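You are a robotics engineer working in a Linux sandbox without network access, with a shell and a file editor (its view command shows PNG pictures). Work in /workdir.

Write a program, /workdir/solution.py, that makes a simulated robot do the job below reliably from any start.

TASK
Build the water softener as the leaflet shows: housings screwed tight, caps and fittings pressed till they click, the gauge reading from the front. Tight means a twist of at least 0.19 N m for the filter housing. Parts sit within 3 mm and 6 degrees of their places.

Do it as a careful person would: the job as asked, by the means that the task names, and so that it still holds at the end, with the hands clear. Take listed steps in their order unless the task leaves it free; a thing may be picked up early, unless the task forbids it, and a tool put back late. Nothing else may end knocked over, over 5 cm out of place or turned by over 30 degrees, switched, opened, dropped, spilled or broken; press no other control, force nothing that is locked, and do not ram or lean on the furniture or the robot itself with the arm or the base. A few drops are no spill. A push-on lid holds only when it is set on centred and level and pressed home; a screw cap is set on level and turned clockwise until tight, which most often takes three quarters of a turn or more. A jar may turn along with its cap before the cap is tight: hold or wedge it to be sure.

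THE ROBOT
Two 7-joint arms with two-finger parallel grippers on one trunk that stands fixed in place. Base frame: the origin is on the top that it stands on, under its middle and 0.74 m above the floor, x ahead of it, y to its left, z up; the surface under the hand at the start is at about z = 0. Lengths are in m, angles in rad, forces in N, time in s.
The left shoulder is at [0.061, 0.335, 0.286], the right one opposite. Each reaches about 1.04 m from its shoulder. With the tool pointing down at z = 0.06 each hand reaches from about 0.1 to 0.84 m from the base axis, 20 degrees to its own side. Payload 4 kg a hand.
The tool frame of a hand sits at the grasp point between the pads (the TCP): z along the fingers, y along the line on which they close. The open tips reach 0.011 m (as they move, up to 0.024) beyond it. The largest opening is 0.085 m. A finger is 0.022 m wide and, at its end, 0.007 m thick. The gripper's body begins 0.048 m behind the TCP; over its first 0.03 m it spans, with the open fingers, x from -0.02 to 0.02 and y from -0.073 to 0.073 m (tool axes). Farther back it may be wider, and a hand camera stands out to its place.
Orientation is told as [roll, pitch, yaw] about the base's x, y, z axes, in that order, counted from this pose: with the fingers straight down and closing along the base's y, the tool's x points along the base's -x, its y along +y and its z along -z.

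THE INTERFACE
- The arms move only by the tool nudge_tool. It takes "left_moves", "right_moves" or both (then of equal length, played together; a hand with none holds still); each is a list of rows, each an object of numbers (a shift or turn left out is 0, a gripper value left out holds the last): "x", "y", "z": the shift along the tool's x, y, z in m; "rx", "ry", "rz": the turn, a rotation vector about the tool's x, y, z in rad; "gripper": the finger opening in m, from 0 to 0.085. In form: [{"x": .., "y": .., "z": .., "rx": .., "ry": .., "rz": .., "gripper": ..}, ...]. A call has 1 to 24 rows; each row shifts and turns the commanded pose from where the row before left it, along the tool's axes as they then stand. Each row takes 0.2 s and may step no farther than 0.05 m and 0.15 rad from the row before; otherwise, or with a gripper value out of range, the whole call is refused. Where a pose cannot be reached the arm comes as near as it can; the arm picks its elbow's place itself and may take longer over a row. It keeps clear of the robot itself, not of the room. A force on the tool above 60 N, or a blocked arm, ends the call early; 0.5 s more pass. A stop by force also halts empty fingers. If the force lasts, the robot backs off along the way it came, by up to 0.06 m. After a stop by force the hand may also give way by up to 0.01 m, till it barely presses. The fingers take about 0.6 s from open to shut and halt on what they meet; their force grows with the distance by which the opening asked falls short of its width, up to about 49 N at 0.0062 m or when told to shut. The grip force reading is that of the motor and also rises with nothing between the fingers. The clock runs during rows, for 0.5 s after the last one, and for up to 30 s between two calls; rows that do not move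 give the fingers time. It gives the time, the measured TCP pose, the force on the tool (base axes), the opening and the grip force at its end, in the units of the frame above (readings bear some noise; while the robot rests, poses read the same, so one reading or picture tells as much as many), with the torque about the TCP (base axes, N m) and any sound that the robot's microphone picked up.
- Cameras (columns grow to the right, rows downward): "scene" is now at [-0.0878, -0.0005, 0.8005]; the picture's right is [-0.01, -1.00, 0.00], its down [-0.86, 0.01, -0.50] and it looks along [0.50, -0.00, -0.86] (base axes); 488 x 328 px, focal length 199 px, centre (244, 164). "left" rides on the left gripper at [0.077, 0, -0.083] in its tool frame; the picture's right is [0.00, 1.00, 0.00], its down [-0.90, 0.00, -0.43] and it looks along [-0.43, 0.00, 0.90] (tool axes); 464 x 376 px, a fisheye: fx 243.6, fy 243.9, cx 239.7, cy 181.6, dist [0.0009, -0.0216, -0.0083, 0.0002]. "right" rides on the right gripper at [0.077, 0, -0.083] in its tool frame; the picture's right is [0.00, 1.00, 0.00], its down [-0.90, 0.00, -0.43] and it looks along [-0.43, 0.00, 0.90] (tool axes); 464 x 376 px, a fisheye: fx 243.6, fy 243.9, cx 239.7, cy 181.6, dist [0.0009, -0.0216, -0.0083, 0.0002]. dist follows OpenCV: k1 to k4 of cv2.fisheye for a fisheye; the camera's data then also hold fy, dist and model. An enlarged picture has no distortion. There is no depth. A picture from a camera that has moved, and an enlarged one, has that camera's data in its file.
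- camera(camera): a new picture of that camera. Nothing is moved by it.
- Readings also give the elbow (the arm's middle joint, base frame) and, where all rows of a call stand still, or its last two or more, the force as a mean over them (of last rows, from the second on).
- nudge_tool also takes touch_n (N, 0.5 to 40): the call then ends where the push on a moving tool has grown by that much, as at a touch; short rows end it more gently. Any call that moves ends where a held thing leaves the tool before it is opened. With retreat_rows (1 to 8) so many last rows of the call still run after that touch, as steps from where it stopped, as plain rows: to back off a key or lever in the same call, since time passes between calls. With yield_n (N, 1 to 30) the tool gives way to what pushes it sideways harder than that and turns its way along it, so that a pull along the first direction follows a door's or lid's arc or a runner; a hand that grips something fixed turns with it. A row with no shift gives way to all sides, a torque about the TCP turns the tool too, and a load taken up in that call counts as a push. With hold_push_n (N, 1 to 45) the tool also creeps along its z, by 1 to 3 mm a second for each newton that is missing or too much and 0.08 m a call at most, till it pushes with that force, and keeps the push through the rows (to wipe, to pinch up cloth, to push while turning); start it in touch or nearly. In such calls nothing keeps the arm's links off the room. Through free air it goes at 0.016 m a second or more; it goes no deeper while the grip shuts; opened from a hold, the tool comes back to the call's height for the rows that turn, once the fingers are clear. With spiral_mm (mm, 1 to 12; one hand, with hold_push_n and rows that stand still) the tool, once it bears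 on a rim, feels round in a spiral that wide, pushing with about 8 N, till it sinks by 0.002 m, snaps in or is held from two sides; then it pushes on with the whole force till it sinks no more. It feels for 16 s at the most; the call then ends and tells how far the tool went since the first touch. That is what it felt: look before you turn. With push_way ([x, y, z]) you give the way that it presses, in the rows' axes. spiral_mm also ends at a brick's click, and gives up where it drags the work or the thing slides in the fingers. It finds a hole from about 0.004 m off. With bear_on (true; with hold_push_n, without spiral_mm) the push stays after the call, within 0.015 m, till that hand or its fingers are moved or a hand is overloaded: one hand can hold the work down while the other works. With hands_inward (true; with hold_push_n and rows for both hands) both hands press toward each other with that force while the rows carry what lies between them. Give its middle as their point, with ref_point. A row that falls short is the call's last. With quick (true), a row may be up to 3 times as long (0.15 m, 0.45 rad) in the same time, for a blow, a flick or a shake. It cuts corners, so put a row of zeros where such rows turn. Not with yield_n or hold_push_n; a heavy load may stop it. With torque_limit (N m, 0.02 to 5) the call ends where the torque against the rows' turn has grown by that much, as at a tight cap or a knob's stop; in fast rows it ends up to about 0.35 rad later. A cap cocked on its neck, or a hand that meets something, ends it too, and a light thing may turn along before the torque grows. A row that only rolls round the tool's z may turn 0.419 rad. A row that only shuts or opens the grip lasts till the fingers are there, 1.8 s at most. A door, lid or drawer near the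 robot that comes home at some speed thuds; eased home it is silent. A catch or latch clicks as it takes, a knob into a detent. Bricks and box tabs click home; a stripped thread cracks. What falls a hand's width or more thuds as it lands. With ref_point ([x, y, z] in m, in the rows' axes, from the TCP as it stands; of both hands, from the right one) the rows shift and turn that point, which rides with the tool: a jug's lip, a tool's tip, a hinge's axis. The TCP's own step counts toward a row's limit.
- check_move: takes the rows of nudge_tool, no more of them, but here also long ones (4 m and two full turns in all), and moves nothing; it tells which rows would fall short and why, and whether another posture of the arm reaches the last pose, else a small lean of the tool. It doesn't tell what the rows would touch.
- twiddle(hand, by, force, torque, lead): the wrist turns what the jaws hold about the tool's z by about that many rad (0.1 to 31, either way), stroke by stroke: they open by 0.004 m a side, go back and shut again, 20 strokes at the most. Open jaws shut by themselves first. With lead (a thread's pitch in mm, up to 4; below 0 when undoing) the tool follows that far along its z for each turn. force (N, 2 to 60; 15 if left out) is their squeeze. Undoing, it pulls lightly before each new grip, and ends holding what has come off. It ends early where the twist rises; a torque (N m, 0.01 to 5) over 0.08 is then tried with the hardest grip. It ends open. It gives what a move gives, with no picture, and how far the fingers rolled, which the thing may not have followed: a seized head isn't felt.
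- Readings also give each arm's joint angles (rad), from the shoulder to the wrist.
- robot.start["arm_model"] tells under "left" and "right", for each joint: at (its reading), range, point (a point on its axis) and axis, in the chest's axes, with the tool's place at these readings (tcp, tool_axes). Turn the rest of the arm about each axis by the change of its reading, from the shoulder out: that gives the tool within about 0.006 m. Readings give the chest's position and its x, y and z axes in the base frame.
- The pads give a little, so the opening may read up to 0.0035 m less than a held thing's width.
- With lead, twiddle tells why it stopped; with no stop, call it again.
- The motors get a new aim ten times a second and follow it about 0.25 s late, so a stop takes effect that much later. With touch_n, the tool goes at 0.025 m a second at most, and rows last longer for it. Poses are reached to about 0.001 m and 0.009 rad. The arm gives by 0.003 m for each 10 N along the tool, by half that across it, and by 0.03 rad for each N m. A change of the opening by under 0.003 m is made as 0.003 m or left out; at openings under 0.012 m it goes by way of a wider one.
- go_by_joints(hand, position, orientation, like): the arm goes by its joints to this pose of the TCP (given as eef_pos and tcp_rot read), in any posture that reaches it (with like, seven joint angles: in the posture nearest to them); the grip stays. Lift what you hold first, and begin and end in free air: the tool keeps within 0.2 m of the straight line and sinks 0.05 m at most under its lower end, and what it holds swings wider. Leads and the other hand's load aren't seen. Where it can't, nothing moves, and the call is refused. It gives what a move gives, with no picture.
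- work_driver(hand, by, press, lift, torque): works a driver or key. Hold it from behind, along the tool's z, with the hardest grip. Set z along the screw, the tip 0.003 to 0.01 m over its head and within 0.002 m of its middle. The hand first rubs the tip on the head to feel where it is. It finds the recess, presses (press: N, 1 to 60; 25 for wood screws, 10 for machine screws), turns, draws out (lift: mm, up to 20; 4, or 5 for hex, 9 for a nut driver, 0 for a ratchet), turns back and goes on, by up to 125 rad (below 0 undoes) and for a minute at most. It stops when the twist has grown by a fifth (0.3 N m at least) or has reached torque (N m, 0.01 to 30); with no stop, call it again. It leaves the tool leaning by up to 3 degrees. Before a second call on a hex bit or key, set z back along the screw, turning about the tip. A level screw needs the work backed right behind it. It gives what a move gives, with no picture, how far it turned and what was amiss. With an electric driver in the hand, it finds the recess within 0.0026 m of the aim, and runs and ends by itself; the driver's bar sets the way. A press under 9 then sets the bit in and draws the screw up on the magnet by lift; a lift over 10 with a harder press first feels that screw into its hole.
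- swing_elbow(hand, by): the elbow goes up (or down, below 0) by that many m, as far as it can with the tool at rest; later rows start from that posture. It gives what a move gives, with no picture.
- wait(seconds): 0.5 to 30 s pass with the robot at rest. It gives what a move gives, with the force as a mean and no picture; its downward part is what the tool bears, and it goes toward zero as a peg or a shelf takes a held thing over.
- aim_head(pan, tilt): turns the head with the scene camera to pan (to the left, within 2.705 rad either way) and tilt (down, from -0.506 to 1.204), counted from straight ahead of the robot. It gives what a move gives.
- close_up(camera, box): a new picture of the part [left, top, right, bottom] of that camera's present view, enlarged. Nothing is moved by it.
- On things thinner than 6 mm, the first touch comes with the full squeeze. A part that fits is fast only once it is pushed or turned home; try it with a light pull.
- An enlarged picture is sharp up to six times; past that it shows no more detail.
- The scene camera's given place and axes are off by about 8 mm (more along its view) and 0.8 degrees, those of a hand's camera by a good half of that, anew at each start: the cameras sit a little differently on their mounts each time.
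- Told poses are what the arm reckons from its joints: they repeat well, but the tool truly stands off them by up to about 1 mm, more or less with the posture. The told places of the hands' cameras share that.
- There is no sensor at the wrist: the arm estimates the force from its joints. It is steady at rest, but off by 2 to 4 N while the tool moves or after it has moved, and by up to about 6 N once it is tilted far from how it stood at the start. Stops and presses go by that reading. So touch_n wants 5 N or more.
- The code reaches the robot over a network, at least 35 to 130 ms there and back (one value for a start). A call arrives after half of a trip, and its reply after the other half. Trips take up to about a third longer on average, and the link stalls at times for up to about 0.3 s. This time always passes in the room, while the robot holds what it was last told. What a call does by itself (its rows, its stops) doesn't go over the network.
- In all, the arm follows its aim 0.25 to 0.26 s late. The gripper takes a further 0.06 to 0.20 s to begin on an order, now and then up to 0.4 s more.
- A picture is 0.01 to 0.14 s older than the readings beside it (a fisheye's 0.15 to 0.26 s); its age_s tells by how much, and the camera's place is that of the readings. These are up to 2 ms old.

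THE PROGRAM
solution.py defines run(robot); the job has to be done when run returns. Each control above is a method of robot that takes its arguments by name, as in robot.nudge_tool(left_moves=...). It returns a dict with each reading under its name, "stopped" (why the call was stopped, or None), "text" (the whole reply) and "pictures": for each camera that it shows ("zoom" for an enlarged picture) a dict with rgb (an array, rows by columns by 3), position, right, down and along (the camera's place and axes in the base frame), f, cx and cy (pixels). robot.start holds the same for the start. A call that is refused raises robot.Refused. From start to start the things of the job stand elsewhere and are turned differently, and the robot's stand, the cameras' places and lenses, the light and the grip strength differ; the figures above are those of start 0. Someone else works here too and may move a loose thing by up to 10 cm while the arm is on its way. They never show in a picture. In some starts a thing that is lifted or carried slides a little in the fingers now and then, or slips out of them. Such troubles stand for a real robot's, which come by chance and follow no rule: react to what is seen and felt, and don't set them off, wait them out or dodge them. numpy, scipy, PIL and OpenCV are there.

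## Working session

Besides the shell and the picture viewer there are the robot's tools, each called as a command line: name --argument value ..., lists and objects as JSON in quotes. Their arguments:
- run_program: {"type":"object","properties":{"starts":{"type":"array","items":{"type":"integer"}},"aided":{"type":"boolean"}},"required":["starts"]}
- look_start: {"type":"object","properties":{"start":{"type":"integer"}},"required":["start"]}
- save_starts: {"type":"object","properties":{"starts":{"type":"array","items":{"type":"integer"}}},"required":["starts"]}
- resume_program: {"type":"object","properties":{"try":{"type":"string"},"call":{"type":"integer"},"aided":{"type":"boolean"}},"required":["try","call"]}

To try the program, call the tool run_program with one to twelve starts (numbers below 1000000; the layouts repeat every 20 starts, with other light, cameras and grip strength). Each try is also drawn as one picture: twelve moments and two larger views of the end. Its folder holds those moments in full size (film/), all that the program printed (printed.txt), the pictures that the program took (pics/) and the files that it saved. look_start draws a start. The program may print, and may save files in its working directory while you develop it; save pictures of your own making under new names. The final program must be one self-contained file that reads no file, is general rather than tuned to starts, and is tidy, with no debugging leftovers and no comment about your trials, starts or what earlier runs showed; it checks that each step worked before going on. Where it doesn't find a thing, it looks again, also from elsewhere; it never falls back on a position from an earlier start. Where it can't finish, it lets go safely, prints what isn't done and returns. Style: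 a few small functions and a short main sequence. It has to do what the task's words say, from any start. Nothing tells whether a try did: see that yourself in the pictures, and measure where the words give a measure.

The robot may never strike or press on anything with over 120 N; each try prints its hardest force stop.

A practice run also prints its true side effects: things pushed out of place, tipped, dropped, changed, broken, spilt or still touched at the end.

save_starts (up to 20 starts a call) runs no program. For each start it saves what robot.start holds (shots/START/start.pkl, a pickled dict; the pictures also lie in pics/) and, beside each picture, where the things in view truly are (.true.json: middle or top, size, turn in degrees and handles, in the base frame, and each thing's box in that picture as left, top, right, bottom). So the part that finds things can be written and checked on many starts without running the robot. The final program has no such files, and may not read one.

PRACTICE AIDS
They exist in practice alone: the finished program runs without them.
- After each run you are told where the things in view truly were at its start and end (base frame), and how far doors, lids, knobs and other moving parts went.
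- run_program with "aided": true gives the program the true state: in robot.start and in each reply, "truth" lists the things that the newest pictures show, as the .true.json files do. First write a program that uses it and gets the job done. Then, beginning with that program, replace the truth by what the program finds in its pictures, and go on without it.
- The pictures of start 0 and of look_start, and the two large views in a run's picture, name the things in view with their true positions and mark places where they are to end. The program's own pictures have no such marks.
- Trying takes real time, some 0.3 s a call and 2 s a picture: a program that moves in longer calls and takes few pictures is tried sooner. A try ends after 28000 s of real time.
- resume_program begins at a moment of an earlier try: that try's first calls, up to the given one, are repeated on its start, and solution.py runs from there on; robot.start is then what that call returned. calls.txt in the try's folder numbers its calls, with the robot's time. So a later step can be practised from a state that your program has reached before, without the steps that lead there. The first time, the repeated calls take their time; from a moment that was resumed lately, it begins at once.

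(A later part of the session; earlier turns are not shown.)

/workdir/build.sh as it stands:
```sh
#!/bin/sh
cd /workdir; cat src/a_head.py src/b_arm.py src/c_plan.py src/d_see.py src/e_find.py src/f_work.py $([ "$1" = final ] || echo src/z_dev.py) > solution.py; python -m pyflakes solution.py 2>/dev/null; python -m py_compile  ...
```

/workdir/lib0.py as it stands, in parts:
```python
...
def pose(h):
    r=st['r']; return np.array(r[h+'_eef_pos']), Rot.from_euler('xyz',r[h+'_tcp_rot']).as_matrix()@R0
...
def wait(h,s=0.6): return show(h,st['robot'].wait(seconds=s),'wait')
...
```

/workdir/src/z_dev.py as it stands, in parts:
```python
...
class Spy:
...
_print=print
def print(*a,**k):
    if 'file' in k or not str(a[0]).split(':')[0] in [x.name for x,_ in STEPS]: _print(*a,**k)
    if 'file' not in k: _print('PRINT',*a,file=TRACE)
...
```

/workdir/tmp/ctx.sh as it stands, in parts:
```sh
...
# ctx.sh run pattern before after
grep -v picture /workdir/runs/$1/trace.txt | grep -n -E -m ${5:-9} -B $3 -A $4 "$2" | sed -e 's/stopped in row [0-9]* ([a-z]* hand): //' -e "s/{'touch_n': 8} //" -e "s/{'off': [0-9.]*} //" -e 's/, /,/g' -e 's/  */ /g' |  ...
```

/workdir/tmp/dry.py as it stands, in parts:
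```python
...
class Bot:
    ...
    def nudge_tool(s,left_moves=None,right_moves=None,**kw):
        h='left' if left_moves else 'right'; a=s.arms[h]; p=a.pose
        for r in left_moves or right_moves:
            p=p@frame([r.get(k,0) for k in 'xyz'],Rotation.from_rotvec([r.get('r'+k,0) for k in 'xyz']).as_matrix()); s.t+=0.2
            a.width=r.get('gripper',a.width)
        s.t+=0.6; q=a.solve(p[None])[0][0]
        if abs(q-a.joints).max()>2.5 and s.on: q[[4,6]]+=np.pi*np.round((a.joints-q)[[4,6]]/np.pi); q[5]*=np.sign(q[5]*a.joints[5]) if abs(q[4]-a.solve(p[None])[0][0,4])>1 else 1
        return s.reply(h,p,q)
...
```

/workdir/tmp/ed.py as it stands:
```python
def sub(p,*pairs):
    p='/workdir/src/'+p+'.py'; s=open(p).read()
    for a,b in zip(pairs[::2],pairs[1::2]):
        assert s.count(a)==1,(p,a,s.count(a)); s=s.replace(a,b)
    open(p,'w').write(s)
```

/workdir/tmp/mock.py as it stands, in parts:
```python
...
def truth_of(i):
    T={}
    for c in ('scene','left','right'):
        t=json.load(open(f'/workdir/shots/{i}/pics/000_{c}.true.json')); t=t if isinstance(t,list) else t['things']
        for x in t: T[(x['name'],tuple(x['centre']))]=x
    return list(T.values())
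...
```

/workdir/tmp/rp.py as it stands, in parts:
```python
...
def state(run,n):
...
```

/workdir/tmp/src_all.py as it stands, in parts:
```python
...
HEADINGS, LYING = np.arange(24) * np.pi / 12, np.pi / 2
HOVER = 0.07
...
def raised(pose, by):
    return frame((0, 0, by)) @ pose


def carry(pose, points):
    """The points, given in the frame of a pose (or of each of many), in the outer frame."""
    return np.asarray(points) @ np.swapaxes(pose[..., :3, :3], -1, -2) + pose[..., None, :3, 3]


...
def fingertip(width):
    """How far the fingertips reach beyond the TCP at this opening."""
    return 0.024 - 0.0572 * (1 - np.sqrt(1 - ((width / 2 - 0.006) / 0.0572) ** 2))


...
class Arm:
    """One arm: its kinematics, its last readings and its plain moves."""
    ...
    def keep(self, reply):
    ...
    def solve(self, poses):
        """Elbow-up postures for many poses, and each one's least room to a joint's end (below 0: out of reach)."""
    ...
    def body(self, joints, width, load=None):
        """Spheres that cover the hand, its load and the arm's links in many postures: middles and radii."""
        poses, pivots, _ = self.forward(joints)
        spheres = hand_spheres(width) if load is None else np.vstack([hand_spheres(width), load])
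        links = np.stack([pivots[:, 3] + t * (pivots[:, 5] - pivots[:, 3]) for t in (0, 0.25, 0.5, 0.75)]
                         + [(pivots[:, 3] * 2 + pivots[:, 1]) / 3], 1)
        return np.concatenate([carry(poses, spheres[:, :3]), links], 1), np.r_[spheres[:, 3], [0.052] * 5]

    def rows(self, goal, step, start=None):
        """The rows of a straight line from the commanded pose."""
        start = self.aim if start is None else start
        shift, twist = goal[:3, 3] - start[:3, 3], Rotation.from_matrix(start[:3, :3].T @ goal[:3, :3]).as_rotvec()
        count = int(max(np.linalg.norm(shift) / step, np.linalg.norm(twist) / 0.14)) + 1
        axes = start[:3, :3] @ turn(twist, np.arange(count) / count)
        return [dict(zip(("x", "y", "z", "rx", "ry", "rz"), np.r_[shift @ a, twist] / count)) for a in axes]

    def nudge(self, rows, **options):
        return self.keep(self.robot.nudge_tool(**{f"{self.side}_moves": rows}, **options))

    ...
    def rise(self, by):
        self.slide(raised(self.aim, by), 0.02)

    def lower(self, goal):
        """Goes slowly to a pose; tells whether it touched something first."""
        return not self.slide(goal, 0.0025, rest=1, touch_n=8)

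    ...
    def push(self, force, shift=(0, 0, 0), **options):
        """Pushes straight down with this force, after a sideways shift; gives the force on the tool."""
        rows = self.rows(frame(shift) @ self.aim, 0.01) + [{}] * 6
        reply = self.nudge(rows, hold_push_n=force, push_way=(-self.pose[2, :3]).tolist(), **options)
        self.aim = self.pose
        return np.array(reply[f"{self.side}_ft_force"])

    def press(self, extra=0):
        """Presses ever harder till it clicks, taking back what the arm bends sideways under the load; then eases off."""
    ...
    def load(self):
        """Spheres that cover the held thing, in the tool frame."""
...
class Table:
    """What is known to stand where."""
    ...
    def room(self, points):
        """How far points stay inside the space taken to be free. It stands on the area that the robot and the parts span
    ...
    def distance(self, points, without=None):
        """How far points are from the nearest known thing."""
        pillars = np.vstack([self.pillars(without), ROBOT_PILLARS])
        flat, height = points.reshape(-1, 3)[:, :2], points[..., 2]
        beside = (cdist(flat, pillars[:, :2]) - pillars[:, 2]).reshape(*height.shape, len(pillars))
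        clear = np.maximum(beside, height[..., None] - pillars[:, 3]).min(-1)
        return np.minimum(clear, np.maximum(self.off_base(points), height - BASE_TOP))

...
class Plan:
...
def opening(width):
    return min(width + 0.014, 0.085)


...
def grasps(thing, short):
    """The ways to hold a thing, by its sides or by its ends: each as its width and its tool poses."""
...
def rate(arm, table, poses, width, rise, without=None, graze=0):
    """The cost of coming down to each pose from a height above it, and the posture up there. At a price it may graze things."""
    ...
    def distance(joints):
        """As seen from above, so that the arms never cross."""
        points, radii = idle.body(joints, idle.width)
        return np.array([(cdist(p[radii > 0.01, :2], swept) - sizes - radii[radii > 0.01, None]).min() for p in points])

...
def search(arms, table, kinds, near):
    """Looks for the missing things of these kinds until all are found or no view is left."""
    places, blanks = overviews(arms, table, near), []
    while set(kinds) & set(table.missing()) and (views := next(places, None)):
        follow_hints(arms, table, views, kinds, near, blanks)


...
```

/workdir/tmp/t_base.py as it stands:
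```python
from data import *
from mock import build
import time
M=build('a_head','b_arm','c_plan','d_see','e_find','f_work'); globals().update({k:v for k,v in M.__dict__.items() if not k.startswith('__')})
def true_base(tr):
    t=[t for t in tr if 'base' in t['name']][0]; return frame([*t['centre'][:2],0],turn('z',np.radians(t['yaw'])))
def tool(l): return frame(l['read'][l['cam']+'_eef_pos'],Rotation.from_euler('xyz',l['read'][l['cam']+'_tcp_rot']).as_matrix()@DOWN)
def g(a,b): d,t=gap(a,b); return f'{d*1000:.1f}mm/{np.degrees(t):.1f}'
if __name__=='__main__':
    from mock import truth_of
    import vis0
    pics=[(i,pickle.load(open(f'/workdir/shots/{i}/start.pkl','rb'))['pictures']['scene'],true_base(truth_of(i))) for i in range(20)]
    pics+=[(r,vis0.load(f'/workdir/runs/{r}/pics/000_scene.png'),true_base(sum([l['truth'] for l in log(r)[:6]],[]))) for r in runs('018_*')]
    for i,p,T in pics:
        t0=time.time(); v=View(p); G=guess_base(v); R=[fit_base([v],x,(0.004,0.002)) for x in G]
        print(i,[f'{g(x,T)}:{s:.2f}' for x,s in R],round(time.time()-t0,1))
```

View /workdir/tmp/a.png

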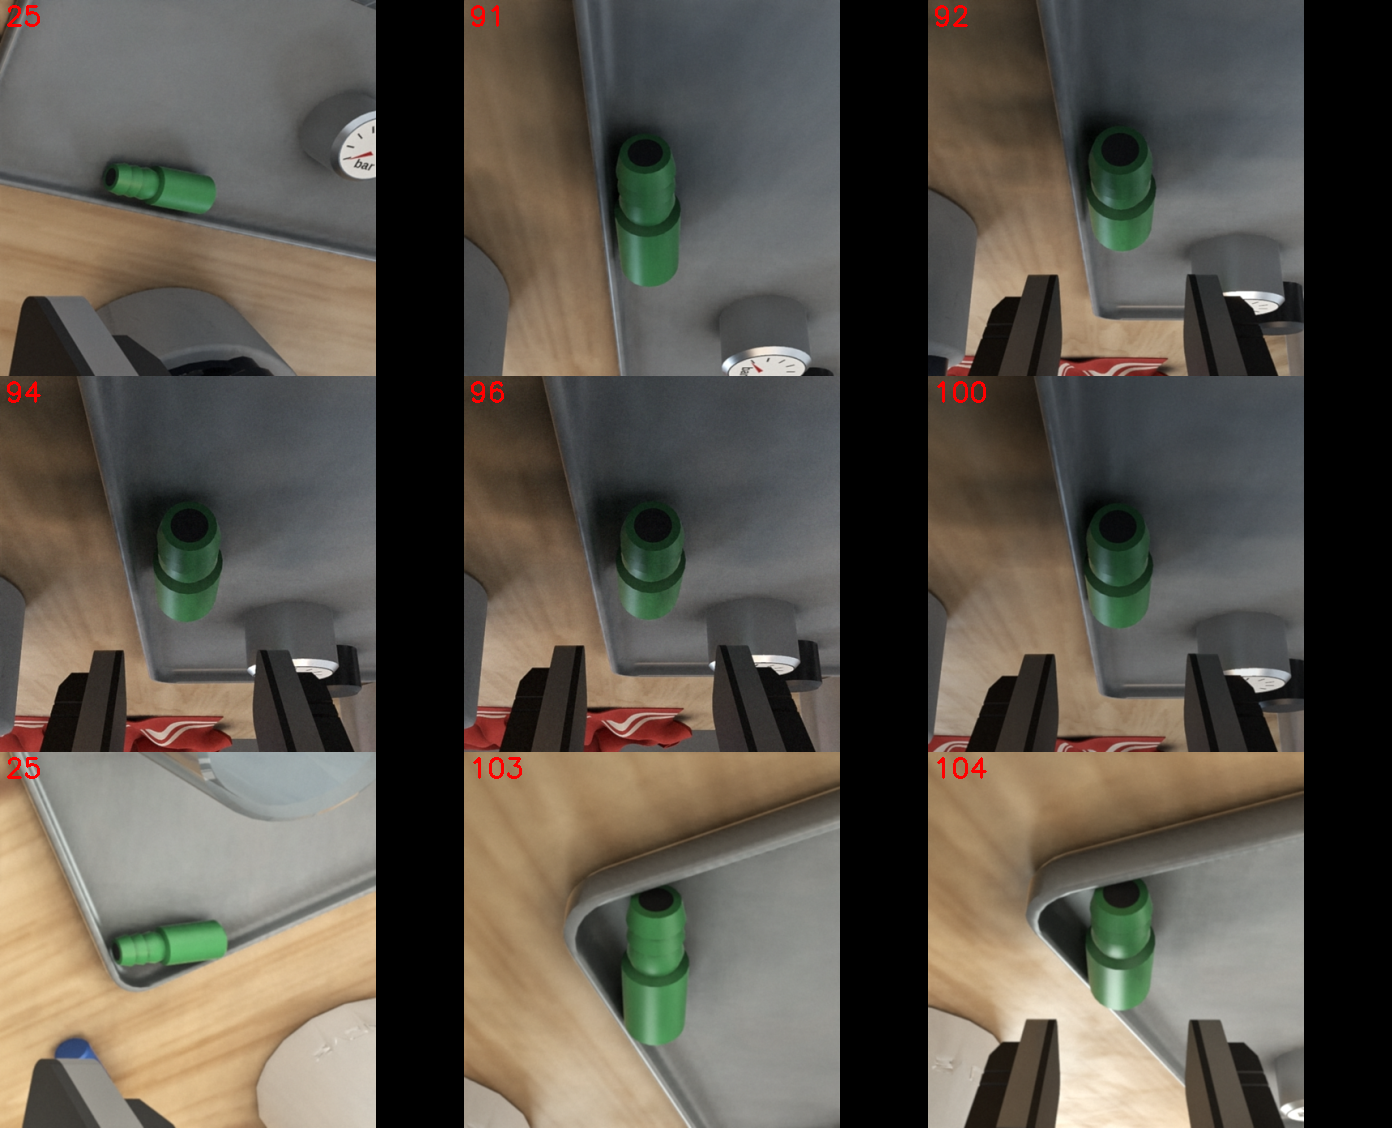

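```bash
cd /workdir && for r in 024_start3 024_start6 022_start3 022_start6 021_start35; do echo "--- $r"; grep -E "== plan (in|out)let|PRINT|grip<pick|approach.*STOP" runs/$r/trace.txt | sed -n '/== plan inlet/,$p' | sed -e 's/, /,/g' -e 's/  */ /g' -e 's/stopped in row [0-9]* ([a-z]* hand): //' | cut -c1-150 | head -18; done; diff <(sed -n '/^def pinches/,/^def rate/p' src_024/c_plan.py) <(sed -n '/^def pinches/,/^def rate/p' src/c_plan.py); diff <(sed -n '/^def approach/,/^def squared/p' src_024/f_work.py) <(sed -n '/^def approach/,/^def squared/p' src/f_work.py)
```

```text
--- 024_start3
== plan inlet nipple left aside cost 8.1 width 0.017 lean 0.75 0.82 [0.6486 0.4007 0.004 ] cpu 42
606 1040.5 L grip<pick [0.1838,0.2092,0.027] [0.007,-0.749,1.394] F [-1.2,0.3,-1.4] w 0.0167 39.5 
== plan inlet nipple left final cost 2.4 width 0.017 lean 0.0 0.0 [0.3991 0.0446 0.034 ] cpu 43
629 1080.3 L grip<pick [0.6487,0.4004,0.0435] [-0.001,-0.007,2.883] F [-0.8,-1.2,2.4] w 0.0165 42.6 
== plan outlet nipple left aside cost 10.2 width 0.017 lean 0.75 0.82 [0.6041 0.4434 0.004 ] cpu 45
655 1122.4 L grip<pick [0.1117,-0.0247,0.0311] [-0.003,-0.75,-2.298] F [-1.7,-1.4,3.1] w 0.0187 52.1 
== plan outlet nipple left final cost 2.5 width 0.017 lean 0.0 0.0 [0.5547 0.2139 0.034 ] cpu 46
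674 1162.8 L grip<pick [0.6086,0.4463,0.0423] [0.006,-0.003,-2.625] F [-2.0,-0.4,1.1] w 0.0167 45.7 
PRINT blending knob: it is no longer where it was
PRINT blending knob: it needs another grasp
PRINT blending knob: it needs another grasp
PRINT blending knob: it needs another grasp
837 1358.7 R grip<pick [0.0436,-0.1433,0.0392] [-0.004,-0.45,-2.445] F [2.1,-1.1,2.1] w 0.02 47.9 
PRINT blending knob: the arm did not get there
860 1396.5 R grip<pick [0.236,-0.107,0.032] [0.003,-0.445,2.079] F [1.6,-0.4,2.6] w 0.0253 44.7 
PRINT blending knob: it is no longer where it was
894 1455.4 L grip<pick [0.6683,0.4983,0.0334] [-0.007,0.0,3.141] F [-1.7,0.6,2.2] w 0.026 46.1 
PRINT blending knob: it did not go on to its seat
--- 024_start6
--- 022_start3
--- 022_start6
== plan inlet nipple right aside cost 25.9 width 0.043 lean 0.45 0.45 [ 0.3022 -0.3172 0.0125] cpu 39
509 936.1 R grip<pick [0.129,-0.2147,0.0332] [0.0,-0.447,-1.48] F [0.1,0.4,-2.0] w 0.0428 44.8 
== plan inlet nipple right aside cost 12.9 width 0.017 lean 0.6 0.97 [0.3464 0.4154 0.004 ] cpu 41
530 976.5 R grip<pick [0.318,-0.2939,0.0325] [0.0,-0.6,-2.086] F [0.4,-0.1,-2.1] w 0.0164 37.7 
== plan inlet nipple left final cost 7.8 width 0.017 lean 0.0 0.0 [0.2358 0.1602 0.034 ] cpu 42
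555 1031.6 L grip<pick [0.3467,0.4179,0.0429] [-0.002,0.005,1.573] F [3.1,0.6,0.4] w 0.0164 36.7 
== plan outlet nipple right aside cost 13.0 width 0.017 lean 0.6 0.97 [0.3464 0.4154 0.004 ] cpu 45
591 1084.5 R slide<approach<pick {'touch_n': 8} [0.1868,-0.2633,0.0375] [-0.002,-0.601,-1.946] F [1.6,0.2,1.8] w 0.0304 0.3 STOP touch 
PRINT outlet nipple: the hand did not get round it
== plan outlet nipple left aside cost 29.2 width 0.017 lean 0.75 0.82 [ 0.4074 -0.3249 0.004 ] cpu 47
603 1112.1 L slide<approach<pick {'touch_n': 8} [0.1875,-0.264,0.0365] [0.002,0.754,1.187] F [1.3,2.3,0.8] w 0.0308 0.2 STOP touch 
PRINT outlet nipple: the hand did not get round it
== plan outlet nipple right aside cost 37.7 width 0.017 lean 0.6 0.97 [0.3464 0.4154 0.004 ] cpu 49
PRINT outlet nipple: the arm did not get there
== plan outlet nipple right aside cost 37.6 width 0.017 lean 0.6 0.97 [0.3464 0.4154 0.004 ] cpu 51
619 1144.8 R slide<approach<pick {'touch_n': 8} [0.1877,-0.2644,0.0377] [0.004,-0.597,-1.948] F [1.1,0.6,0.3] w 0.0312 0.1 STOP touch 
PRINT outlet nipple: the hand did not get round it
== plan outlet nipple left aside cost 53.2 width 0.017 lean 0.75 0.82 [ 0.4074 -0.3249 0.004 ] cpu 53
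--- 021_start35
1,2c1,2
< def pinches(point, width, headings, centred=False):
<     """Tool poses in these headings and in several leans whose fingertips reach down to a point."""
---
> def pinches(point, width, headings, short, centred=False):
>     """Tool poses in these headings and in several leans whose fingertips reach down to a point, or a little short of it."""
4,5c4,5
<     for lean in np.arange(7) * 0.15:
<         out = 0.011 * np.cos(lean) if centred else np.clip(0.0015 / max(np.tan(lean), 1e-6), 0.003, 0.011)
---
>     for lean in np.arange(8) * 0.15:
>         out = short + (0.011 * np.cos(lean) if centred else np.clip(0.0015 / max(np.tan(lean), 1e-6), 0.003, 0.011))
12c12
< def grasps(thing):
---
> def grasps(thing, short):
16c16
<         return [(across, pinches(thing.place + (0, 0, kind.low), across, HEADINGS))]
---
>         return [(across, pinches(thing.place + (0, 0, kind.low), across, HEADINGS, short))]
18,19c18,19
<     flank = carry(thing.pose, [(0, 0, max(0.3 * kind.height, 0.0135))])[0] - (0, 0, min(kind.radius - 0.002, 0.011))
<     ways = [(across, pinches(flank, across, along, True)), (kind.height, pinches(thing.middle, kind.height, along + np.pi / 2))]
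---
>     flank = carry(thing.pose, [(0, 0, max(0.9 * kind.low, 0.0105))])[0] - (0, 0, min(kind.radius - 0.002, 0.011))
>     ways = [(across, pinches(flank, across, along, short, True)), (kind.height, pinches(thing.middle, kind.height, along + np.pi / 2, short))]
23c23
< def rate(arm, table, poses, width, rise, without=None):
---
> def rate(arm, table, poses, width, rise, without=None, graze=0):
8,9c8
<         on_spot = any(np.linalg.norm(thing.place - spot) < 0.02 for spot in table.spots)
<         before, pose = thing.pose, examine(views, thing, 0.012, 1.4, 0.12 if on_spot else 0.01)
---
>         before, pose = thing.pose, examine(views, thing, 0.012, 1.3, 0.08, 0.12 if table.on_spot(thing) else 0.01)
14c13
<         if gap(before, pose)[1] > 0.3 or np.isinf(rate(arm, table, pose @ plan.grasp[None], opening(plan.width), 0, thing)[0][0]):
---
>         if gap(before, pose)[1] > 0.3 or np.isinf(rate(arm, table, pose @ plan.grasp[None], opening(plan.width), 0, thing, 0.005)[0][0]):
18c17
<             raise Blocked("the hand did not get round it")
---
>             arm.shun(arm.pose, "the hand did not get round it")
27c26
<         raise Blocked("the fingers did not close on it")
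---
>         arm.shun(arm.pose, "the fingers did not close on it")
```

```bash
cd /workdir/tmp && python - <<'E'
import glob,re,collections
from mock import truth_of
R=collections.defaultdict(list)
for f in sorted(glob.glob('/workdir/runs/*/trace.txt')):
    run,s=re.search(r'runs/(\d+)_start(\d+)',f).groups(); t=open(f).read()
    if '== plan' not in t: continue
    R[int(s)%20].append(run[1:]+('+' if 'softener is built' in t else '-' if 'Stopped' in t else '?'))
for i in range(20):
    tr=truth_of(i)
    print(i,' '.join(R[i]),'|',[(t['centre'],t['yaw']) for t in tr if 'nipple' in t['name']])
E
for r in 014_start15 017_start15 018_start35 020_start35; do echo "-- $r"; grep -E "== plan inlet|PRINT" ../runs/$r/trace.txt | cut -c1-130 | head -6; done
```

```text
0 23? 24+ 28+ | [([0.398, -0.375, 0.009], -60.0), ([0.458, -0.426, 0.009], 97.0)]
1 21- 22- | [([0.161, -0.01, 0.009], 118.0), ([0.227, 0.043, 0.009], 39.0)]
2 21- 23? 24+ 28+ | [([0.47, -0.479, 0.009], -19.0), ([0.523, -0.454, 0.009], -176.0)]
3 22- 24- 28- | [([0.185, 0.216, 0.009], -100.0), ([0.108, -0.033, 0.013], 48.0)]
4 22+ | [([0.589, -0.472, 0.013], -44.0), ([0.453, -0.34, 0.009], -8.0)]
5 23? 24+ | [([0.392, -0.37, 0.009], -164.0), ([0.564, -0.417, 0.013], -90.0)]
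6 22- 24- 28- | [([0.129, -0.218, 0.009], -174.0), ([0.186, -0.271, 0.013], 69.0)]
7 23? 24+ | [([0.152, 0.144, 0.009], 76.0), ([0.132, 0.013, 0.012], -50.0)]
8 24- | [([0.231, -0.124, 0.009], 3.0), ([0.305, -0.254, 0.013], 169.0)]
9 23? 24+ | [([0.184, -0.092, 0.009], 54.0), ([0.131, -0.169, 0.009], -143.0)]
10 24+ | [([0.175, -0.139, 0.009], -146.0), ([0.217, -0.072, 0.009], 11.0)]
11 24- | [([0.11, 0.108, 0.009], -150.0), ([0.187, 0.145, 0.009], -84.0)]
12 25+ 28- | [([0.114, -0.123, 0.009], 59.0), ([0.026, -0.184, 0.009], -127.0)]
13 25- | [([0.222, -0.119, 0.009], 92.0), ([0.175, -0.068, 0.009], -89.0)]
14 26? | [([0.397, -0.427, 0.009], 157.0), ([0.52, -0.457, 0.009], 135.0)]
15 21- 28- | [([0.048, -0.241, 0.009], -38.0), ([0.199, -0.222, 0.013], 28.0)]
16 26? 28+ | [([0.377, -0.39, 0.009], 126.0), ([0.479, -0.368, 0.009], -147.0)]
17 26? | [([0.206, -0.048, 0.009], -2.0), ([0.215, -0.16, 0.009], -116.0)]
18  | [([0.43, -0.389, 0.009], -19.0), ([0.506, -0.481, 0.009], 83.0)]
19 26? 28+ | [([0.091, -0.08, 0.009], 102.0), ([0.203, -0.243, 0.013], 124.0)]
-- 014_start15
-- 017_start15
-- 018_start35
-- 020_start35grep: ../runs/014_start15/trace.txt: No such file or directory
```

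```bash
cd /workdir/tmp && cat rp.py; cat why.py | head -40; sed -n 1,200p dry.py | head -90
```

```text
from t_base import *
import types
KINDS={k.name:k for k,_ in STEPS}
def plans(run):
    L=pickle.load(open(f'/workdir/runs/{run}/log.pkl','rb'))
    return [(i,l['n'],l['plan']) for i,l in enumerate(L) if 'plan' in l]
def state(run,n):
    "the last plan made at or before call n"
    p=[x for x in plans(run) if x[1]<=n][-1][2]
    st=int(run.split('start')[1])%20
    r=types.SimpleNamespace(start=pickle.load(open(f'/workdir/shots/{st}/start.pkl','rb')))
    arms=[]
    for side,j,aim,w in p['arms']:
        a=Arm(r,side); a.joints,a.aim,a.pose,a.width=j,aim,aim,w; arms.append(a)
    tb=Table(); tb.base=p['base']; tb.spots=p['spots']; tb.things=[Thing(KINDS[k],pose,s) for k,pose,s in p['things']]
    return arms,tb,tb.things[p['thing']],p['seat'],p['shunned']
def tool(p,rpy): return frame(p,Rotation.from_euler('xyz',rpy).as_matrix()@DOWN)
from rp import *
import glob,sys,warnings; warnings.simplefilter('ignore')
def load(f):
    p=pickle.load(open(f,'rb')); st=int(f.split('/')[-1].split('_')[0])
    r=types.SimpleNamespace(start=pickle.load(open(f'/workdir/shots/{st}/start.pkl','rb'))); arms=[]
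    for side,j,aim,w in p['arms']:
        a=Arm(r,side); a.joints,a.aim,a.pose,a.width=j,aim,aim,w; arms.append(a)
    arms[0].other,arms[1].other=arms[::-1]
    tb=Table(); tb.base=p['base']; tb.spots=p['spots']; tb.things=[Thing(KINDS[k],pose,s) for k,pose,s in p['things']]
    return arms,tb,tb.things[p['thing']],p['seat']
if __name__=='__main__':
  for f in sorted(glob.glob(sys.argv[1])):
    arms,tb,th,seat=load(f); t0=time.time(); plan=next_move(arms,tb,th,seat); out=[]
    for a in arms:
        for w,P in grasps(th,0)+grasps(th,0.007):
            c,_=rate(a,tb,P,opening(w),HOVER,th); low,room=a.solve(P); ok=room>0.03
            if ok.any():
                pts,R=a.body(low[ok],opening(w)); d=(np.minimum(tb.distance(pts,th),pts[...,2])-R).min(1); out.append(f'{np.isfinite(c).sum()}/{ok.sum()}:{d.max()*1000:.0f}')
    print(f.split('/')[-1][:-4],th.kind.name[:10],round(th.pitch,1),carry(np.linalg.inv(tb.base),[th.middle])[0].round(3),'PLAN %.0f'%plan.cost if plan else 'none',*out,'spots',len(free_spots(tb,th)),f'{time.time()-t0:.0f}s')
"""Whole job on an ideal kinematic robot with perfect sight; reports near misses and planning failures."""
from t_base import *
from mock import truth_of
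import warnings; warnings.simplefilter("ignore")
import os,sys,types,collections
KINDS={k.name:k for k,_ in STEPS}
class Bot:
    class Refused(Exception): pass
    def __init__(s,i):
        s.start=dict(pickle.load(open(f'/workdir/shots/{i}/start.pkl','rb'))); s.state=dict(s.start); s.t=0; s.truth=tr=truth_of(i)
        s.arms={h:Arm(s,h) for h in ('left','right')}; a,b=s.arms.values(); a.other,b.other=b,a
        at=lambda n:np.array([t['centre'][:2] for t in tr if n in t['name']])
        d=at('sediment')[0]-at('carbon')[0]; d/=np.linalg.norm(d); s.tab=frame((*at('sediment')[0],0),turn('z',np.arctan2(d[1],d[0])))
        s.rng=rng=np.random.default_rng(i); s.table=tb=Table(); tb.base=true_base(tr)
        for t in tr:
            if t['name'] in KINDS:
                k=KINDS[t['name']]; lying='nipple' in k.name; z=round(t['centre'][2]-(k.radius if lying else k.height/2),3); z=0.004*(z>0.002)
                tb.things.append(Thing(k,resting(k,(*t['centre'][:2],z),[np.radians(t['yaw'])+np.pi/2*lying],LYING*lying)[0]))
        g=[t for t in tb.things if t.kind is GAUGE]
        if not g:
            h=at('housing').mean(0); tb.things.append(Thing(GAUGE,frame((*h,0.004))@frame(s.tab[:3,:3]@(0.035,-0.13,0)))); g=tb.things[-1:]
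        tb.things.append(Thing(KNOB,frame(s.tab[:3,:3]@(0.0616,0.0244,0))@g[0].pose))
        tb.spots=[(t.place,t.kind.radius) for t in tb.things if t.pitch==0]; s.back=max(carry(np.linalg.inv(s.tab),[p])[0,1] for p,_ in tb.spots)
        s.worst=dict(leaf=1,wall=1,arm=1,thing=1); s.swings=0; s.on=False
    def check(s,h,qs,travel):
        a=s.arms[h]; p,r=a.body(qs,a.width,a.load()); l=carry(np.linalg.inv(s.tab),p)
        wall=s.back+0.235-l[...,1]-r
        leaf=np.max([(0.095+0.577*l[...,2]-l[...,1])*0.866,abs(l[...,0]-0.273)-0.19,l[...,2]-0.27],0)-r
        o=a.other; po,ro=o.body(o.joints[None],o.width)
        arm=(cdist(p.reshape(-1,3),po[0])-ro-np.tile(r,len(p))[:,None]).min()
        thing=(s.table.distance(p,a.held and a.held[0])-r).min() if travel else 1
        if s.on and os.environ.get('V') and (arm<0.02 or thing<0.002 or leaf.min()<0.005):
            f=sys._getframe(2); who=[]
            while f and len(who)<7: who.append(f.f_code.co_name); f=f.f_back
            print('   ',h,'<'.join(who[1:]),f'arm {arm:.3f} thing {thing:.3f} leaf {leaf.min():.3f}',a.forward(qs[[0,-1]])[0][:,:3,3].round(2).tolist(),'other',o.pose[:3,3].round(2),'at',p.reshape(-1,3)[(s.table.distance(p,a.held and a.held[0])-r).argmin()].round(2))
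        if s.on:
            for k,v in (('leaf',leaf.min()),('wall',wall.min()),('arm',arm),('thing',thing)): s.worst[k]=min(s.worst[k],round(float(v),3))
    def reply(s,h,pose,q,travel=False):
        a=s.arms[h]; s.check(h,np.linspace(a.joints,q,15),travel)
        s.state.update({f'{h}_eef_pos':pose[:3,3].tolist(),f'{h}_tcp_rot':Rotation.from_matrix(pose[:3,:3]@DOWN).as_euler('xyz').tolist(),f'{h}_joint angles':q.tolist(),f'{h}_gripper_width':a.width,'time':s.t,'stopped':None})
        return dict(s.state)
    def nudge_tool(s,left_moves=None,right_moves=None,**kw):
        h='left' if left_moves else 'right'; a=s.arms[h]; p=a.pose
        for r in left_moves or right_moves:
            p=p@frame([r.get(k,0) for k in 'xyz'],Rotation.from_rotvec([r.get('r'+k,0) for k in 'xyz']).as_matrix()); s.t+=0.2
            a.width=r.get('gripper',a.width)
        s.t+=0.6; q=a.solve(p[None])[0][0]
        if abs(q-a.joints).max()>2.5 and s.on: q[[4,6]]+=np.pi*np.round((a.joints-q)[[4,6]]/np.pi); q[5]*=np.sign(q[5]*a.joints[5]) if abs(q[4]-a.solve(p[None])[0][0,4])>1 else 1
        return s.reply(h,p,q)
    def go_by_joints(s,hand,position,orientation,like):
        s.t+=1+abs(np.array(like)-s.arms[hand].joints).max()/0.36; s.swings+=1
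        return s.reply(hand,frame(position,Rotation.from_euler('xyz',orientation).as_matrix()@DOWN),np.array(like),True)
    def twiddle(s,**kw): s.t+=40; return {**s.state,'stopped':'torque asked'}
def look(s,point=None,span=0): s.lens.pose=s.pose@s.camera; s.robot.t+=0.7
Arm.look=look; Arm.holds=lambda s,w:bool(s.held) or True; Arm.lower=lambda s,goal:(s.slide(raised(goal,0.008)),True)[1]
Arm.press=lambda s,extra=0:setattr(s,'clicked',True)
M.examine=lambda v,t,*a,**k:t.pose; M.aim_load=lambda arm,plan:plan.goal@np.linalg.inv(arm.held[1]); M.check_base=lambda *a:None
M.shows_seated=lambda *a:True; M.read_dial=lambda v,p:(p,1)
NOTES=[]; M.print=lambda *a:NOTES.append(str(a[0]))
POSE={RING:(1,0,0),CAP:(.4,.4,.2),KNOB:(.3,.5,.2),GAUGE:(.3,.5,.2),HOUSING:(.2,.8,0),INLET:(0,1,0),OUTLET:(0,1,0)}
def fall(bot,thing,seat,rng):
    tb=bot.table; k=thing.kind; a,b=thing.place,carry(tb.base,[seat])[0]
    while True:
        f=rng.uniform(0.1,1); p=a*(1-f)+b*f+rng.normal(0,0.05,3); pitch=LYING*rng.choice(3,p=POSE.get(k,(.1,.9,0)))
        off=tb.off_base(p); p[2]=BASE_TOP if off<-0.005 else 0.004*(cdist([p[:2]],[s[:2] for s,_ in tb.spots]).min()<0.055)
        thing.pose=resting(k,p,[rng.uniform(0,6.3)],pitch)[0]
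        axis=carry(thing.pose,np.linspace((0,0,0.004),(0,0,k.height-0.004),7)) if pitch==LYING else thing.middle[None]
        r=k.radius if pitch==LYING else 0; pts=np.vstack([axis+np.cross(thing.pose[:3,2],(0,0,1))*d for d in (-r,0,r)]) if pitch==LYING else thing.place+(0,0,0.002)+k.radius*np.column_stack([np.cos(HEADINGS),np.sin(HEADINGS),0*HEADINGS])
        if tb.distance(pts,thing).min()>0.0005 and carry(np.linalg.inv(bot.tab),[p])[0,1]<0.08: return
def job(i,odds=0,seed=0):
    bot=Bot(i); tb=bot.table; arms=list(bot.arms.values()); rng=np.random.default_rng(seed*100+i); t0=time.time(); NOTES.clear(); out=[]; drops=0
    for a in arms: withdraw(a,tb)
    bot.on=True
    for a in tuple(arms): list(tour(arms,a,tb,0.18))
    for t in tb.things: outlook(arms,tb,t.middle,0.3*(t.kind is HOUSING))
    for kind,seat in STEPS:
        th=min([t for t in tb.things if t.kind is kind and not t.seated],key=lambda t:np.linalg.norm(t.place-tb.base[:3,3])); dropped=rng.random()<odds
        try:
            if dropped:
                fall(bot,th,seat,rng); drops+=1; where=carry(np.linalg.inv(tb.base),[th.middle])[0].round(3).tolist(),round(th.pitch,1),round(float(tb.off_base(th.middle)),3)
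                keep=pickle.dumps(dict(base=tb.base,spots=tb.spots,things=[(t.kind.name,t.pose,t.seated) for t in tb.things],thing=tb.things.index(th),seat=seat,shunned=[],arms=[(a.side,a.joints,a.aim,a.width) for a in arms]))
                for side in (-1,1): outlook(arms,tb,th.middle,0.4,side=side*th.pose[:3,2 if th.pitch==LYING else 0])
            fit_part(arms,tb,kind,seat)
        except Trouble as e:
            out.append((kind.name[:12],NOTES[-1].split(': ')[-1][:12] if NOTES else str(e),*(where if dropped else ['NOT DROPPED'])))
            if dropped: open(f'/workdir/tmp/fails/{i}_{seed}_{STEPS.index((kind,seat))}.pkl','wb').write(keep)
            for a in arms: a.held=None
            th.pose,th.seated=tb.base@frame(seat),True; arms[0].rise(max(0.26-arms[0].aim[2,3],0))
    notes=collections.Counter(n.split(': ')[-1][:14] for n in NOTES)
    print(i,'t',round(bot.t),'swings',bot.swings,'cpu',round(time.time()-t0),*(f'{k} {v}' for k,v in bot.worst.items()),f'drops {drops}'*bool(odds),dict(notes) or '',*(f'\n     FAIL {o}' for o in out),flush=True)
```

```bash
cd /workdir/tmp && python - <<'E'
s=open('rp.py').read()
s=s.replace("return [(i,l['n'],l['plan']) for i,l in enumerate(L) if 'plan' in l]","return [(i,p['n'],p) for i,l in enumerate(L) for p in l.get('plans',[])]")
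s=s.replace("    tb=Table();","    arms[0].other,arms[1].other=arms[::-1]\n    tb=Table();").replace(",p['seat'],p['shunned']",",p['seat']")
open('rp.py','w').write(s)
E
cat > q.py <<'E'
from rp import *
import warnings; warnings.simplefilter('ignore')
np.set_printoptions(precision=3,suppress=True,linewidth=200)
arms,tb,th,seat=state('028_start55',529); print(th.kind.name,th.middle,th.pose[:3,2])
for a in arms:
    for w,P in grasps(th,0):
        c,_=rate(a,tb,P,opening(w),HOVER,th,0.004); low,room=a.solve(P); hi=a.solve(raised(P,HOVER))[1]
        pts,R=a.body(low,opening(w)); d=(tb.distance(pts,th)-R); rm=(tb.room(pts)-R).min(1)
        print(a.side,w)
        for i in range(len(P)):
            if room[i]>-0.25 and a.side=='right': print('  ',P[i,:3,2].round(2),P[i,:3,0].round(1),f'room {room[i]:.2f} {hi[i]:.2f} d {d[i].min():.3f} at {d[i].argmin()} floor {(pts[i,:,2]-R).min():.3f} rm {rm[i]:.3f} c {c[i]:.1f}',low[i].round(1))
print(arms[0].limits.T)
E
OMP_NUM_THREADS=1 python q.py
```

```text
inlet nipple [ 0.047 -0.238  0.012] [ 0.798 -0.602 -0.   ]
right 0.017
   [ 0.24 -0.18 -0.96] [ 0.8 -0.6  0.3] room -0.18 -0.09 d -0.026 at 16 floor 0.007 rm 0.178 c inf [2.1 0.6 0.  2.7 0.7 0.2 2.8]
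   [ 0.24 -0.18 -0.96] [-0.8  0.6 -0.3] room -0.18 -0.09 d 0.018 at 20 floor 0.007 rm 0.178 c inf [ 2.1  0.6  0.   2.7  0.7  0.2 -0.3]
   [ 0.35 -0.26 -0.9 ] [ 0.7 -0.5  0.4] room -0.19 -0.11 d -0.010 at 16 floor 0.007 rm 0.179 c inf [2.2 0.6 0.  2.6 0.3 0.4 3.1]
   [ 0.35 -0.26 -0.9 ] [-0.7  0.5 -0.4] room -0.04 0.01 d 0.013 at 42 floor 0.007 rm 0.179 c inf [ 2.2  0.6  0.   2.6  0.3  0.4 -0.1]
   [ 0.45 -0.34 -0.83] [ 0.7 -0.5  0.6] room -0.23 -0.15 d 0.002 at 42 floor 0.007 rm 0.179 c inf [2.2 0.7 0.  2.4 0.3 0.6 3.1]
   [ 0.45 -0.34 -0.83] [-0.7  0.5 -0.6] room 0.09 0.12 d 0.002 at 42 floor 0.007 rm 0.179 c 5.4 [ 2.2  0.7  0.   2.4  0.3  0.6 -0. ]
   [-0.54  0.41 -0.73] [-0.6  0.4  0.7] room -0.25 -0.24 d -0.060 at 32 floor 0.006 rm 0.096 c inf [-0.2  1.  -0.   2.8 -1.4  0.3 -2.1]
   [-0.54  0.41 -0.73] [ 0.6 -0.4 -0.7] room -0.25 -0.24 d -0.060 at 14 floor 0.006 rm 0.096 c inf [-0.2  1.  -0.   2.8 -1.4  0.3  1.1]
   [ 0.54 -0.41 -0.73] [ 0.6 -0.4  0.7] room -0.24 -0.18 d -0.004 at 42 floor 0.006 rm 0.178 c inf [2.3 0.8 0.  2.3 0.2 0.7 3.1]
   [ 0.54 -0.41 -0.73] [-0.6  0.4 -0.7] room 0.21 0.22 d -0.004 at 42 floor 0.007 rm 0.168 c inf [ 2.3  0.8  0.   2.3  0.2  0.7 -0. ]
   [-0.63  0.47 -0.62] [-0.5  0.4  0.8] room -0.11 -0.15 d -0.064 at 32 floor 0.006 rm 0.091 c inf [-0.3  1.1 -0.   2.6 -0.8  0.4 -2.6]
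   [-0.63  0.47 -0.62] [ 0.5 -0.4 -0.8] room -0.11 -0.15 d -0.064 at 14 floor 0.005 rm 0.091 c inf [-0.3  1.1 -0.   2.6 -0.8  0.4  0.5]
   [ 0.63 -0.47 -0.62] [ 0.5 -0.4  0.8] room -0.23 -0.19 d -0.001 at 42 floor 0.006 rm 0.157 c inf [ 2.3  0.9  0.   2.2  0.2  0.9 -3.1]
   [ 0.63 -0.47 -0.62] [-0.5  0.4 -0.8] room 0.33 0.31 d -0.001 at 42 floor 0.005 rm 0.150 c 23.6 [2.3 0.9 0.  2.2 0.2 0.9 0. ]
   [-0.69  0.52 -0.5 ] [-0.4  0.3  0.9] room 0.02 -0.09 d -0.063 at 32 floor 0.006 rm 0.082 c inf [-0.3  1.2 -0.   2.5 -0.5  0.5 -2.8]
   [-0.69  0.52 -0.5 ] [ 0.4 -0.3 -0.9] room 0.02 -0.05 d -0.063 at 14 floor -0.015 rm 0.082 c inf [-0.3  1.2 -0.   2.5 -0.5  0.5  0.3]
   [ 0.69 -0.52 -0.5 ] [ 0.4 -0.3  0.9] room -0.23 -0.21 d 0.007 at 42 floor 0.006 rm 0.112 c inf [ 2.3  1.   0.   2.1  0.2  1.1 -3.1]
   [ 0.69 -0.52 -0.5 ] [-0.4  0.3 -0.9] room 0.45 0.41 d 0.007 at 42 floor -0.015 rm 0.112 c inf [2.3 1.  0.  2.1 0.2 1.1 0. ]
right 0.043
   [-0.18 -0.24 -0.96] [-0.6 -0.8  0.3] room -0.22 -0.12 d -0.033 at 34 floor 0.015 rm 0.185 c inf [ 1.3  0.6 -0.   2.7 -0.8  0.2 -2.7]
   [-0.18 -0.24 -0.96] [ 0.6  0.8 -0.3] room -0.22 -0.12 d 0.001 at 2 floor 0.015 rm 0.185 c inf [ 1.3  0.6 -0.   2.7 -0.8  0.2  0.4]
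   [-0.26 -0.35 -0.9 ] [-0.5 -0.7  0.4] room -0.15 -0.11 d -0.021 at 34 floor 0.015 rm 0.187 c inf [ 1.2  0.6 -0.   2.6 -0.4  0.4 -3.1]
   [-0.26 -0.35 -0.9 ] [ 0.5  0.7 -0.4] room -0.09 -0.02 d 0.001 at 2 floor 0.015 rm 0.187 c inf [ 1.2  0.6 -0.   2.6 -0.4  0.4  0.1]
   [-0.34 -0.45 -0.83] [-0.5 -0.7  0.6] room -0.21 -0.15 d -0.003 at 34 floor 0.014 rm 0.190 c inf [ 1.2  0.7 -0.   2.5 -0.3  0.5 -3.1]
   [-0.34 -0.45 -0.83] [ 0.5  0.7 -0.6] room 0.04 0.08 d 0.002 at 2 floor 0.015 rm 0.190 c 3.5 [ 1.2  0.7 -0.   2.5 -0.3  0.5  0. ]
   [-0.41 -0.54 -0.73] [-0.4 -0.6  0.7] room -0.23 -0.18 d 0.004 at 28 floor 0.014 rm 0.194 c inf [ 1.2  0.8 -0.   2.4 -0.2  0.7 -3.1]
   [-0.41 -0.54 -0.73] [ 0.4  0.6 -0.7] room 0.17 0.17 d 0.004 at 2 floor 0.014 rm 0.194 c 3.0 [ 1.2  0.8 -0.   2.4 -0.2  0.7  0. ]
   [ 0.41  0.54 -0.73] [0.4 0.6 0.7] room -0.25 -0.23 d -0.063 at 14 floor 0.014 rm 0.065 c inf [-2.6  1.   0.   2.8  1.3  0.3  2.2]
   [ 0.41  0.54 -0.73] [-0.4 -0.6 -0.7] room -0.25 -0.23 d -0.063 at 32 floor 0.015 rm 0.065 c inf [-2.6  1.   0.   2.8  1.3  0.3 -1. ]
   [-0.47 -0.63 -0.62] [-0.4 -0.5  0.8] room -0.23 -0.20 d -0.002 at 40 floor 0.014 rm 0.197 c inf [ 1.1  0.9 -0.   2.2 -0.2  0.9 -3.1]
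   [-0.47 -0.63 -0.62] [ 0.4  0.5 -0.8] room 0.29 0.27 d -0.002 at 40 floor 0.011 rm 0.197 c 21.4 [ 1.1  0.9 -0.   2.2 -0.2  0.9  0. ]
   [ 0.47  0.63 -0.62] [0.4 0.5 0.8] room -0.11 -0.14 d -0.066 at 14 floor 0.014 rm 0.020 c inf [-2.6  1.1  0.   2.6  0.7  0.4  2.7]
   [ 0.47  0.63 -0.62] [-0.4 -0.5 -0.8] room -0.11 -0.14 d -0.066 at 32 floor 0.011 rm 0.020 c inf [-2.6  1.1  0.   2.6  0.7  0.4 -0.4]
   [-0.52 -0.69 -0.5 ] [-0.3 -0.4  0.9] room -0.23 -0.21 d -0.035 at 40 floor 0.014 rm 0.201 c inf [ 1.1  1.  -0.   2.1 -0.2  1.  -3.1]
   [-0.52 -0.69 -0.5 ] [ 0.3  0.4 -0.9] room 0.41 0.37 d -0.035 at 40 floor -0.009 rm 0.201 c inf [ 1.1  1.  -0.   2.1 -0.2  1.   0. ]
   [ 0.52  0.69 -0.5 ] [0.3 0.4 0.9] room 0.02 -0.11 d -0.063 at 14 floor 0.014 rm -0.029 c inf [-2.5  1.1  0.   2.5  0.5  0.6  2.9]
   [ 0.52  0.69 -0.5 ] [-0.3 -0.4 -0.9] room 0.02 -0.04 d -0.063 at 32 floor -0.009 rm -0.029 c inf [-2.5  1.1  0.   2.5  0.5  0.6 -0.3]
left 0.017
left 0.043
[[-3.054 -2.199 -3.054  0.035 -3.054 -2.042 -3.054]
 [ 3.054  2.199  3.054  2.531  3.054  2.042  3.054]]
```

```bash
cd /workdir && cat > solution.py <<'E'
def run(robot):
    def show(tag, r):
        print(tag, r["time"], r["right_eef_pos"], r["right_tcp_rot"], r["right_ft_force"], r.get("heard"), r["stopped"])
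        return r
    show("start", robot.start)
    show("wait", robot.wait(seconds=1))
    show("still", robot.nudge_tool(right_moves=[{}] * 3))
    for i in range(22):
        r = show(f"step{i}", robot.nudge_tool(right_moves=[{"z": 0.001}, {}, {}]))
        if r.get("heard") or r["right_ft_force"][2] > 55 or r["stopped"]:
            break
    show("up", robot.nudge_tool(right_moves=[{"z": -0.01}] * 4))
E
```

```text
(no output)
```

resume_program --try "028_start52" --call 627 --aided true

```text
start 52: the program ran to its end; ended at 1253 s after 10 calls; force stops 0; side effects: none; picture: runs/029_start52/film.png
truly, at the start (base frame, m): softener base middle [0.178, 0.063, 0.043], turned -99.0 degrees; sealing ring middle [0.165, 0.315, 0.009], turned -90.0 degrees; sediment cartridge middle [0.295, 0.315, 0.041], turned -90.0 degrees; sealing ring middle [0.165, 0.39, 0.009], turned -90.0 degrees; resin cartridge middle [0.295, 0.39, 0.041], turned -90.0 degrees; sealing ring middle [0.165, 0.465, 0.009], turned -90.0 degrees; carbon cartridge middle [0.295, 0.465, 0.041], turned -90.0 degrees; cartridge cap middle [0.227, 0.315, 0.011], turned -90.0 degrees; filter housing middle [0.269, -0.243, 0.06], turned -88.0 degrees; cartridge cap middle [0.227, 0.39, 0.011], turned -90.0 degrees; filter housing middle [0.282, -0.334, 0.06], turned -88.0 degrees; cartridge cap middle [0.227, 0.465, 0.011], turned -90.0 degrees; filter housing middle [0.365, -0.264, 0.06], turned -88.0 degrees; inlet nipple middle [0.114, -0.123, 0.009], turned 59.0 degrees; outlet nipple middle [0.026, -0.184, 0.009], turned -127.0 degrees; pressure gauge middle [0.183, -0.346, 0.015], turned -88.0 degrees
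truly, at the end (base frame, m): softener base middle [0.178, 0.062, 0.043], turned -100.0 degrees; sealing ring middle [0.22, 0.147, 0.051], turned -69.0 degrees; sediment cartridge middle [0.221, 0.147, 0.092], turned -85.0 degrees; sealing ring middle [0.206, 0.058, 0.051], turned -114.0 degrees; resin cartridge middle [0.205, 0.058, 0.092], turned -84.0 degrees; sealing ring middle [0.19, -0.031, 0.051], turned -100.0 degrees; carbon cartridge middle [0.19, -0.031, 0.092], turned 96.0 degrees; cartridge cap middle [0.221, 0.147, 0.128], turned -85.0 degrees; filter housing middle [0.22, 0.146, 0.09], turned 8.0 degrees; cartridge cap middle [0.205, 0.058, 0.128], turned -69.0 degrees; filter housing middle [0.19, -0.031, 0.09], turned 37.0 degrees; cartridge cap middle [0.19, -0.031, 0.128], turned -69.0 degrees; filter housing middle [0.205, 0.058, 0.09], turned 10.0 degrees; inlet nipple middle [0.155, 0.183, 0.056], turned -159.0 degrees; outlet nipple middle [0.026, -0.184, 0.009], turned -127.0 degrees; pressure gauge middle [0.183, -0.346, 0.015], turned -88.0 degrees
start 1240.6 [0.1549, 0.1871, 0.1013] [0.025, 0.002, -0.431] [0.4, -4.3, 45.4] None None
wait 1242.2 [0.1549, 0.1871, 0.1013] [0.025, 0.002, -0.431] [0.3, -4.3, 45.2] None None
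still 1243.3 [0.1549, 0.1871, 0.1013] [0.025, 0.002, -0.431] [0.3, -4.3, 45.3] None None
step0 1244.5 [0.1549, 0.1871, 0.1013] [0.025, 0.002, -0.431] [0.4, -4.3, 45.3] None None
step1 1245.7 [0.1553, 0.187, 0.1013] [0.025, 0.003, -0.429] [-0.2, -4.2, 46.8] None None
step2 1246.9 [0.155, 0.1872, 0.1013] [0.025, 0.002, -0.431] [0.8, -5.6, 48.8] None None
step3 1248.0 [0.1554, 0.1871, 0.1013] [0.026, 0.003, -0.429] [0.2, -5.5, 50.4] None None
step4 1249.2 [0.1552, 0.1872, 0.1013] [0.024, 0.002, -0.431] [0.9, -6.8, 52.4] None None
step5 1250.4 [0.1551, 0.1872, 0.1013] [0.026, 0.004, -0.431] [0.7, -6.3, 53.7] None None
step6 1251.6 [0.1553, 0.1872, 0.1012] [0.026, 0.004, -0.429] [-0.3, -7.3, 55.7] None None
up 1253.1 [0.1532, 0.1791, 0.1068] [0.0, 0.0, -0.429] [-0.5, 0.2, 1.0] snap None
```

```bash
cd /workdir && cp -r src src_028 && cat tmp/ed.py && cat > tmp/e1.py <<'E'
from ed import sub
sub('b_arm','''    def press(self, extra=0):
        """Presses ever harder till it clicks, taking back what the arm bends sideways under the load; then eases off."""
        shifts = [np.zeros(3)]
        for force in (20, 35, 45, 45):
            if not self.clicked:
                shifts.append(self.push(force, shifts[-1]) * (0.0003, 0.0003, 0))
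        if extra and not self.clicked:
            self.nudge(self.rows(raised(self.aim, -0.012), 0.001), touch_n=extra)
        self.push(2, -np.sum(shifts[:-1], 0) + np.zeros(3))
''','''    def press(self, forces, rock=0):
        """Presses with these forces in turn till it clicks, and eases off. The arm bends sideways under a load, which
        would cock the part, so that is measured at each force and taken back for the next.
        As a last means it may press a little harder and rock the part by so much."""
        tip = [(0, 0, fingertip(self.width))]
        start, shift, bend = carry(self.pose, tip)[0], np.zeros(3), np.zeros(3)
        for force in forces:
            if not self.clicked:
                felt, shift = self.push(force, -bend * force - shift), -bend * force
                bend = (carry(self.pose, tip)[0] - start - 0.0002 * felt - shift) * (1, 1, 0) / force
        for _ in range(5):
            if rock and not self.clicked and felt[2] < 50:
                felt = self.nudge([{"z": 0.0015}, {}, {}])[f"{self.side}_ft_force"]
        if rock and not self.clicked:
            self.nudge([{"x": way * np.cos(heading), "y": way * np.sin(heading)}
                        for heading in HEADINGS[:12:3] for way in rock * np.array([1, 0, -1, -1, 0, 1])])
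        self.push(2, -shift)
''')
E
cd tmp && python e1.py && cd .. && cat > src/x_probe.py <<'E'

def run(robot):
    first=pickle.load(open('/workdir/shots/12/start.pkl','rb')); now=robot.start; spy=Spy(robot); spy.start=first
    arm=Arm(spy,'right'); arm.keep(now); arm.aim=arm.pose
    arm.lower(raised(arm.aim,-0.028))
    arm.press((12,22,30,38,45,45),0.003)
    arm.rise(0.02)
    _print(arm.clicked)
E
./build.sh && cat src/x_probe.py >> solution.py; ls shots/12
```

```text
def sub(p,*pairs):
    p='/workdir/src/'+p+'.py'; s=open(p).read()
    for a,b in zip(pairs[::2],pairs[1::2]):
        assert s.count(a)==1,(p,a,s.count(a)); s=s.replace(a,b)
    open(p,'w').write(s)
pics
start.pkl
```

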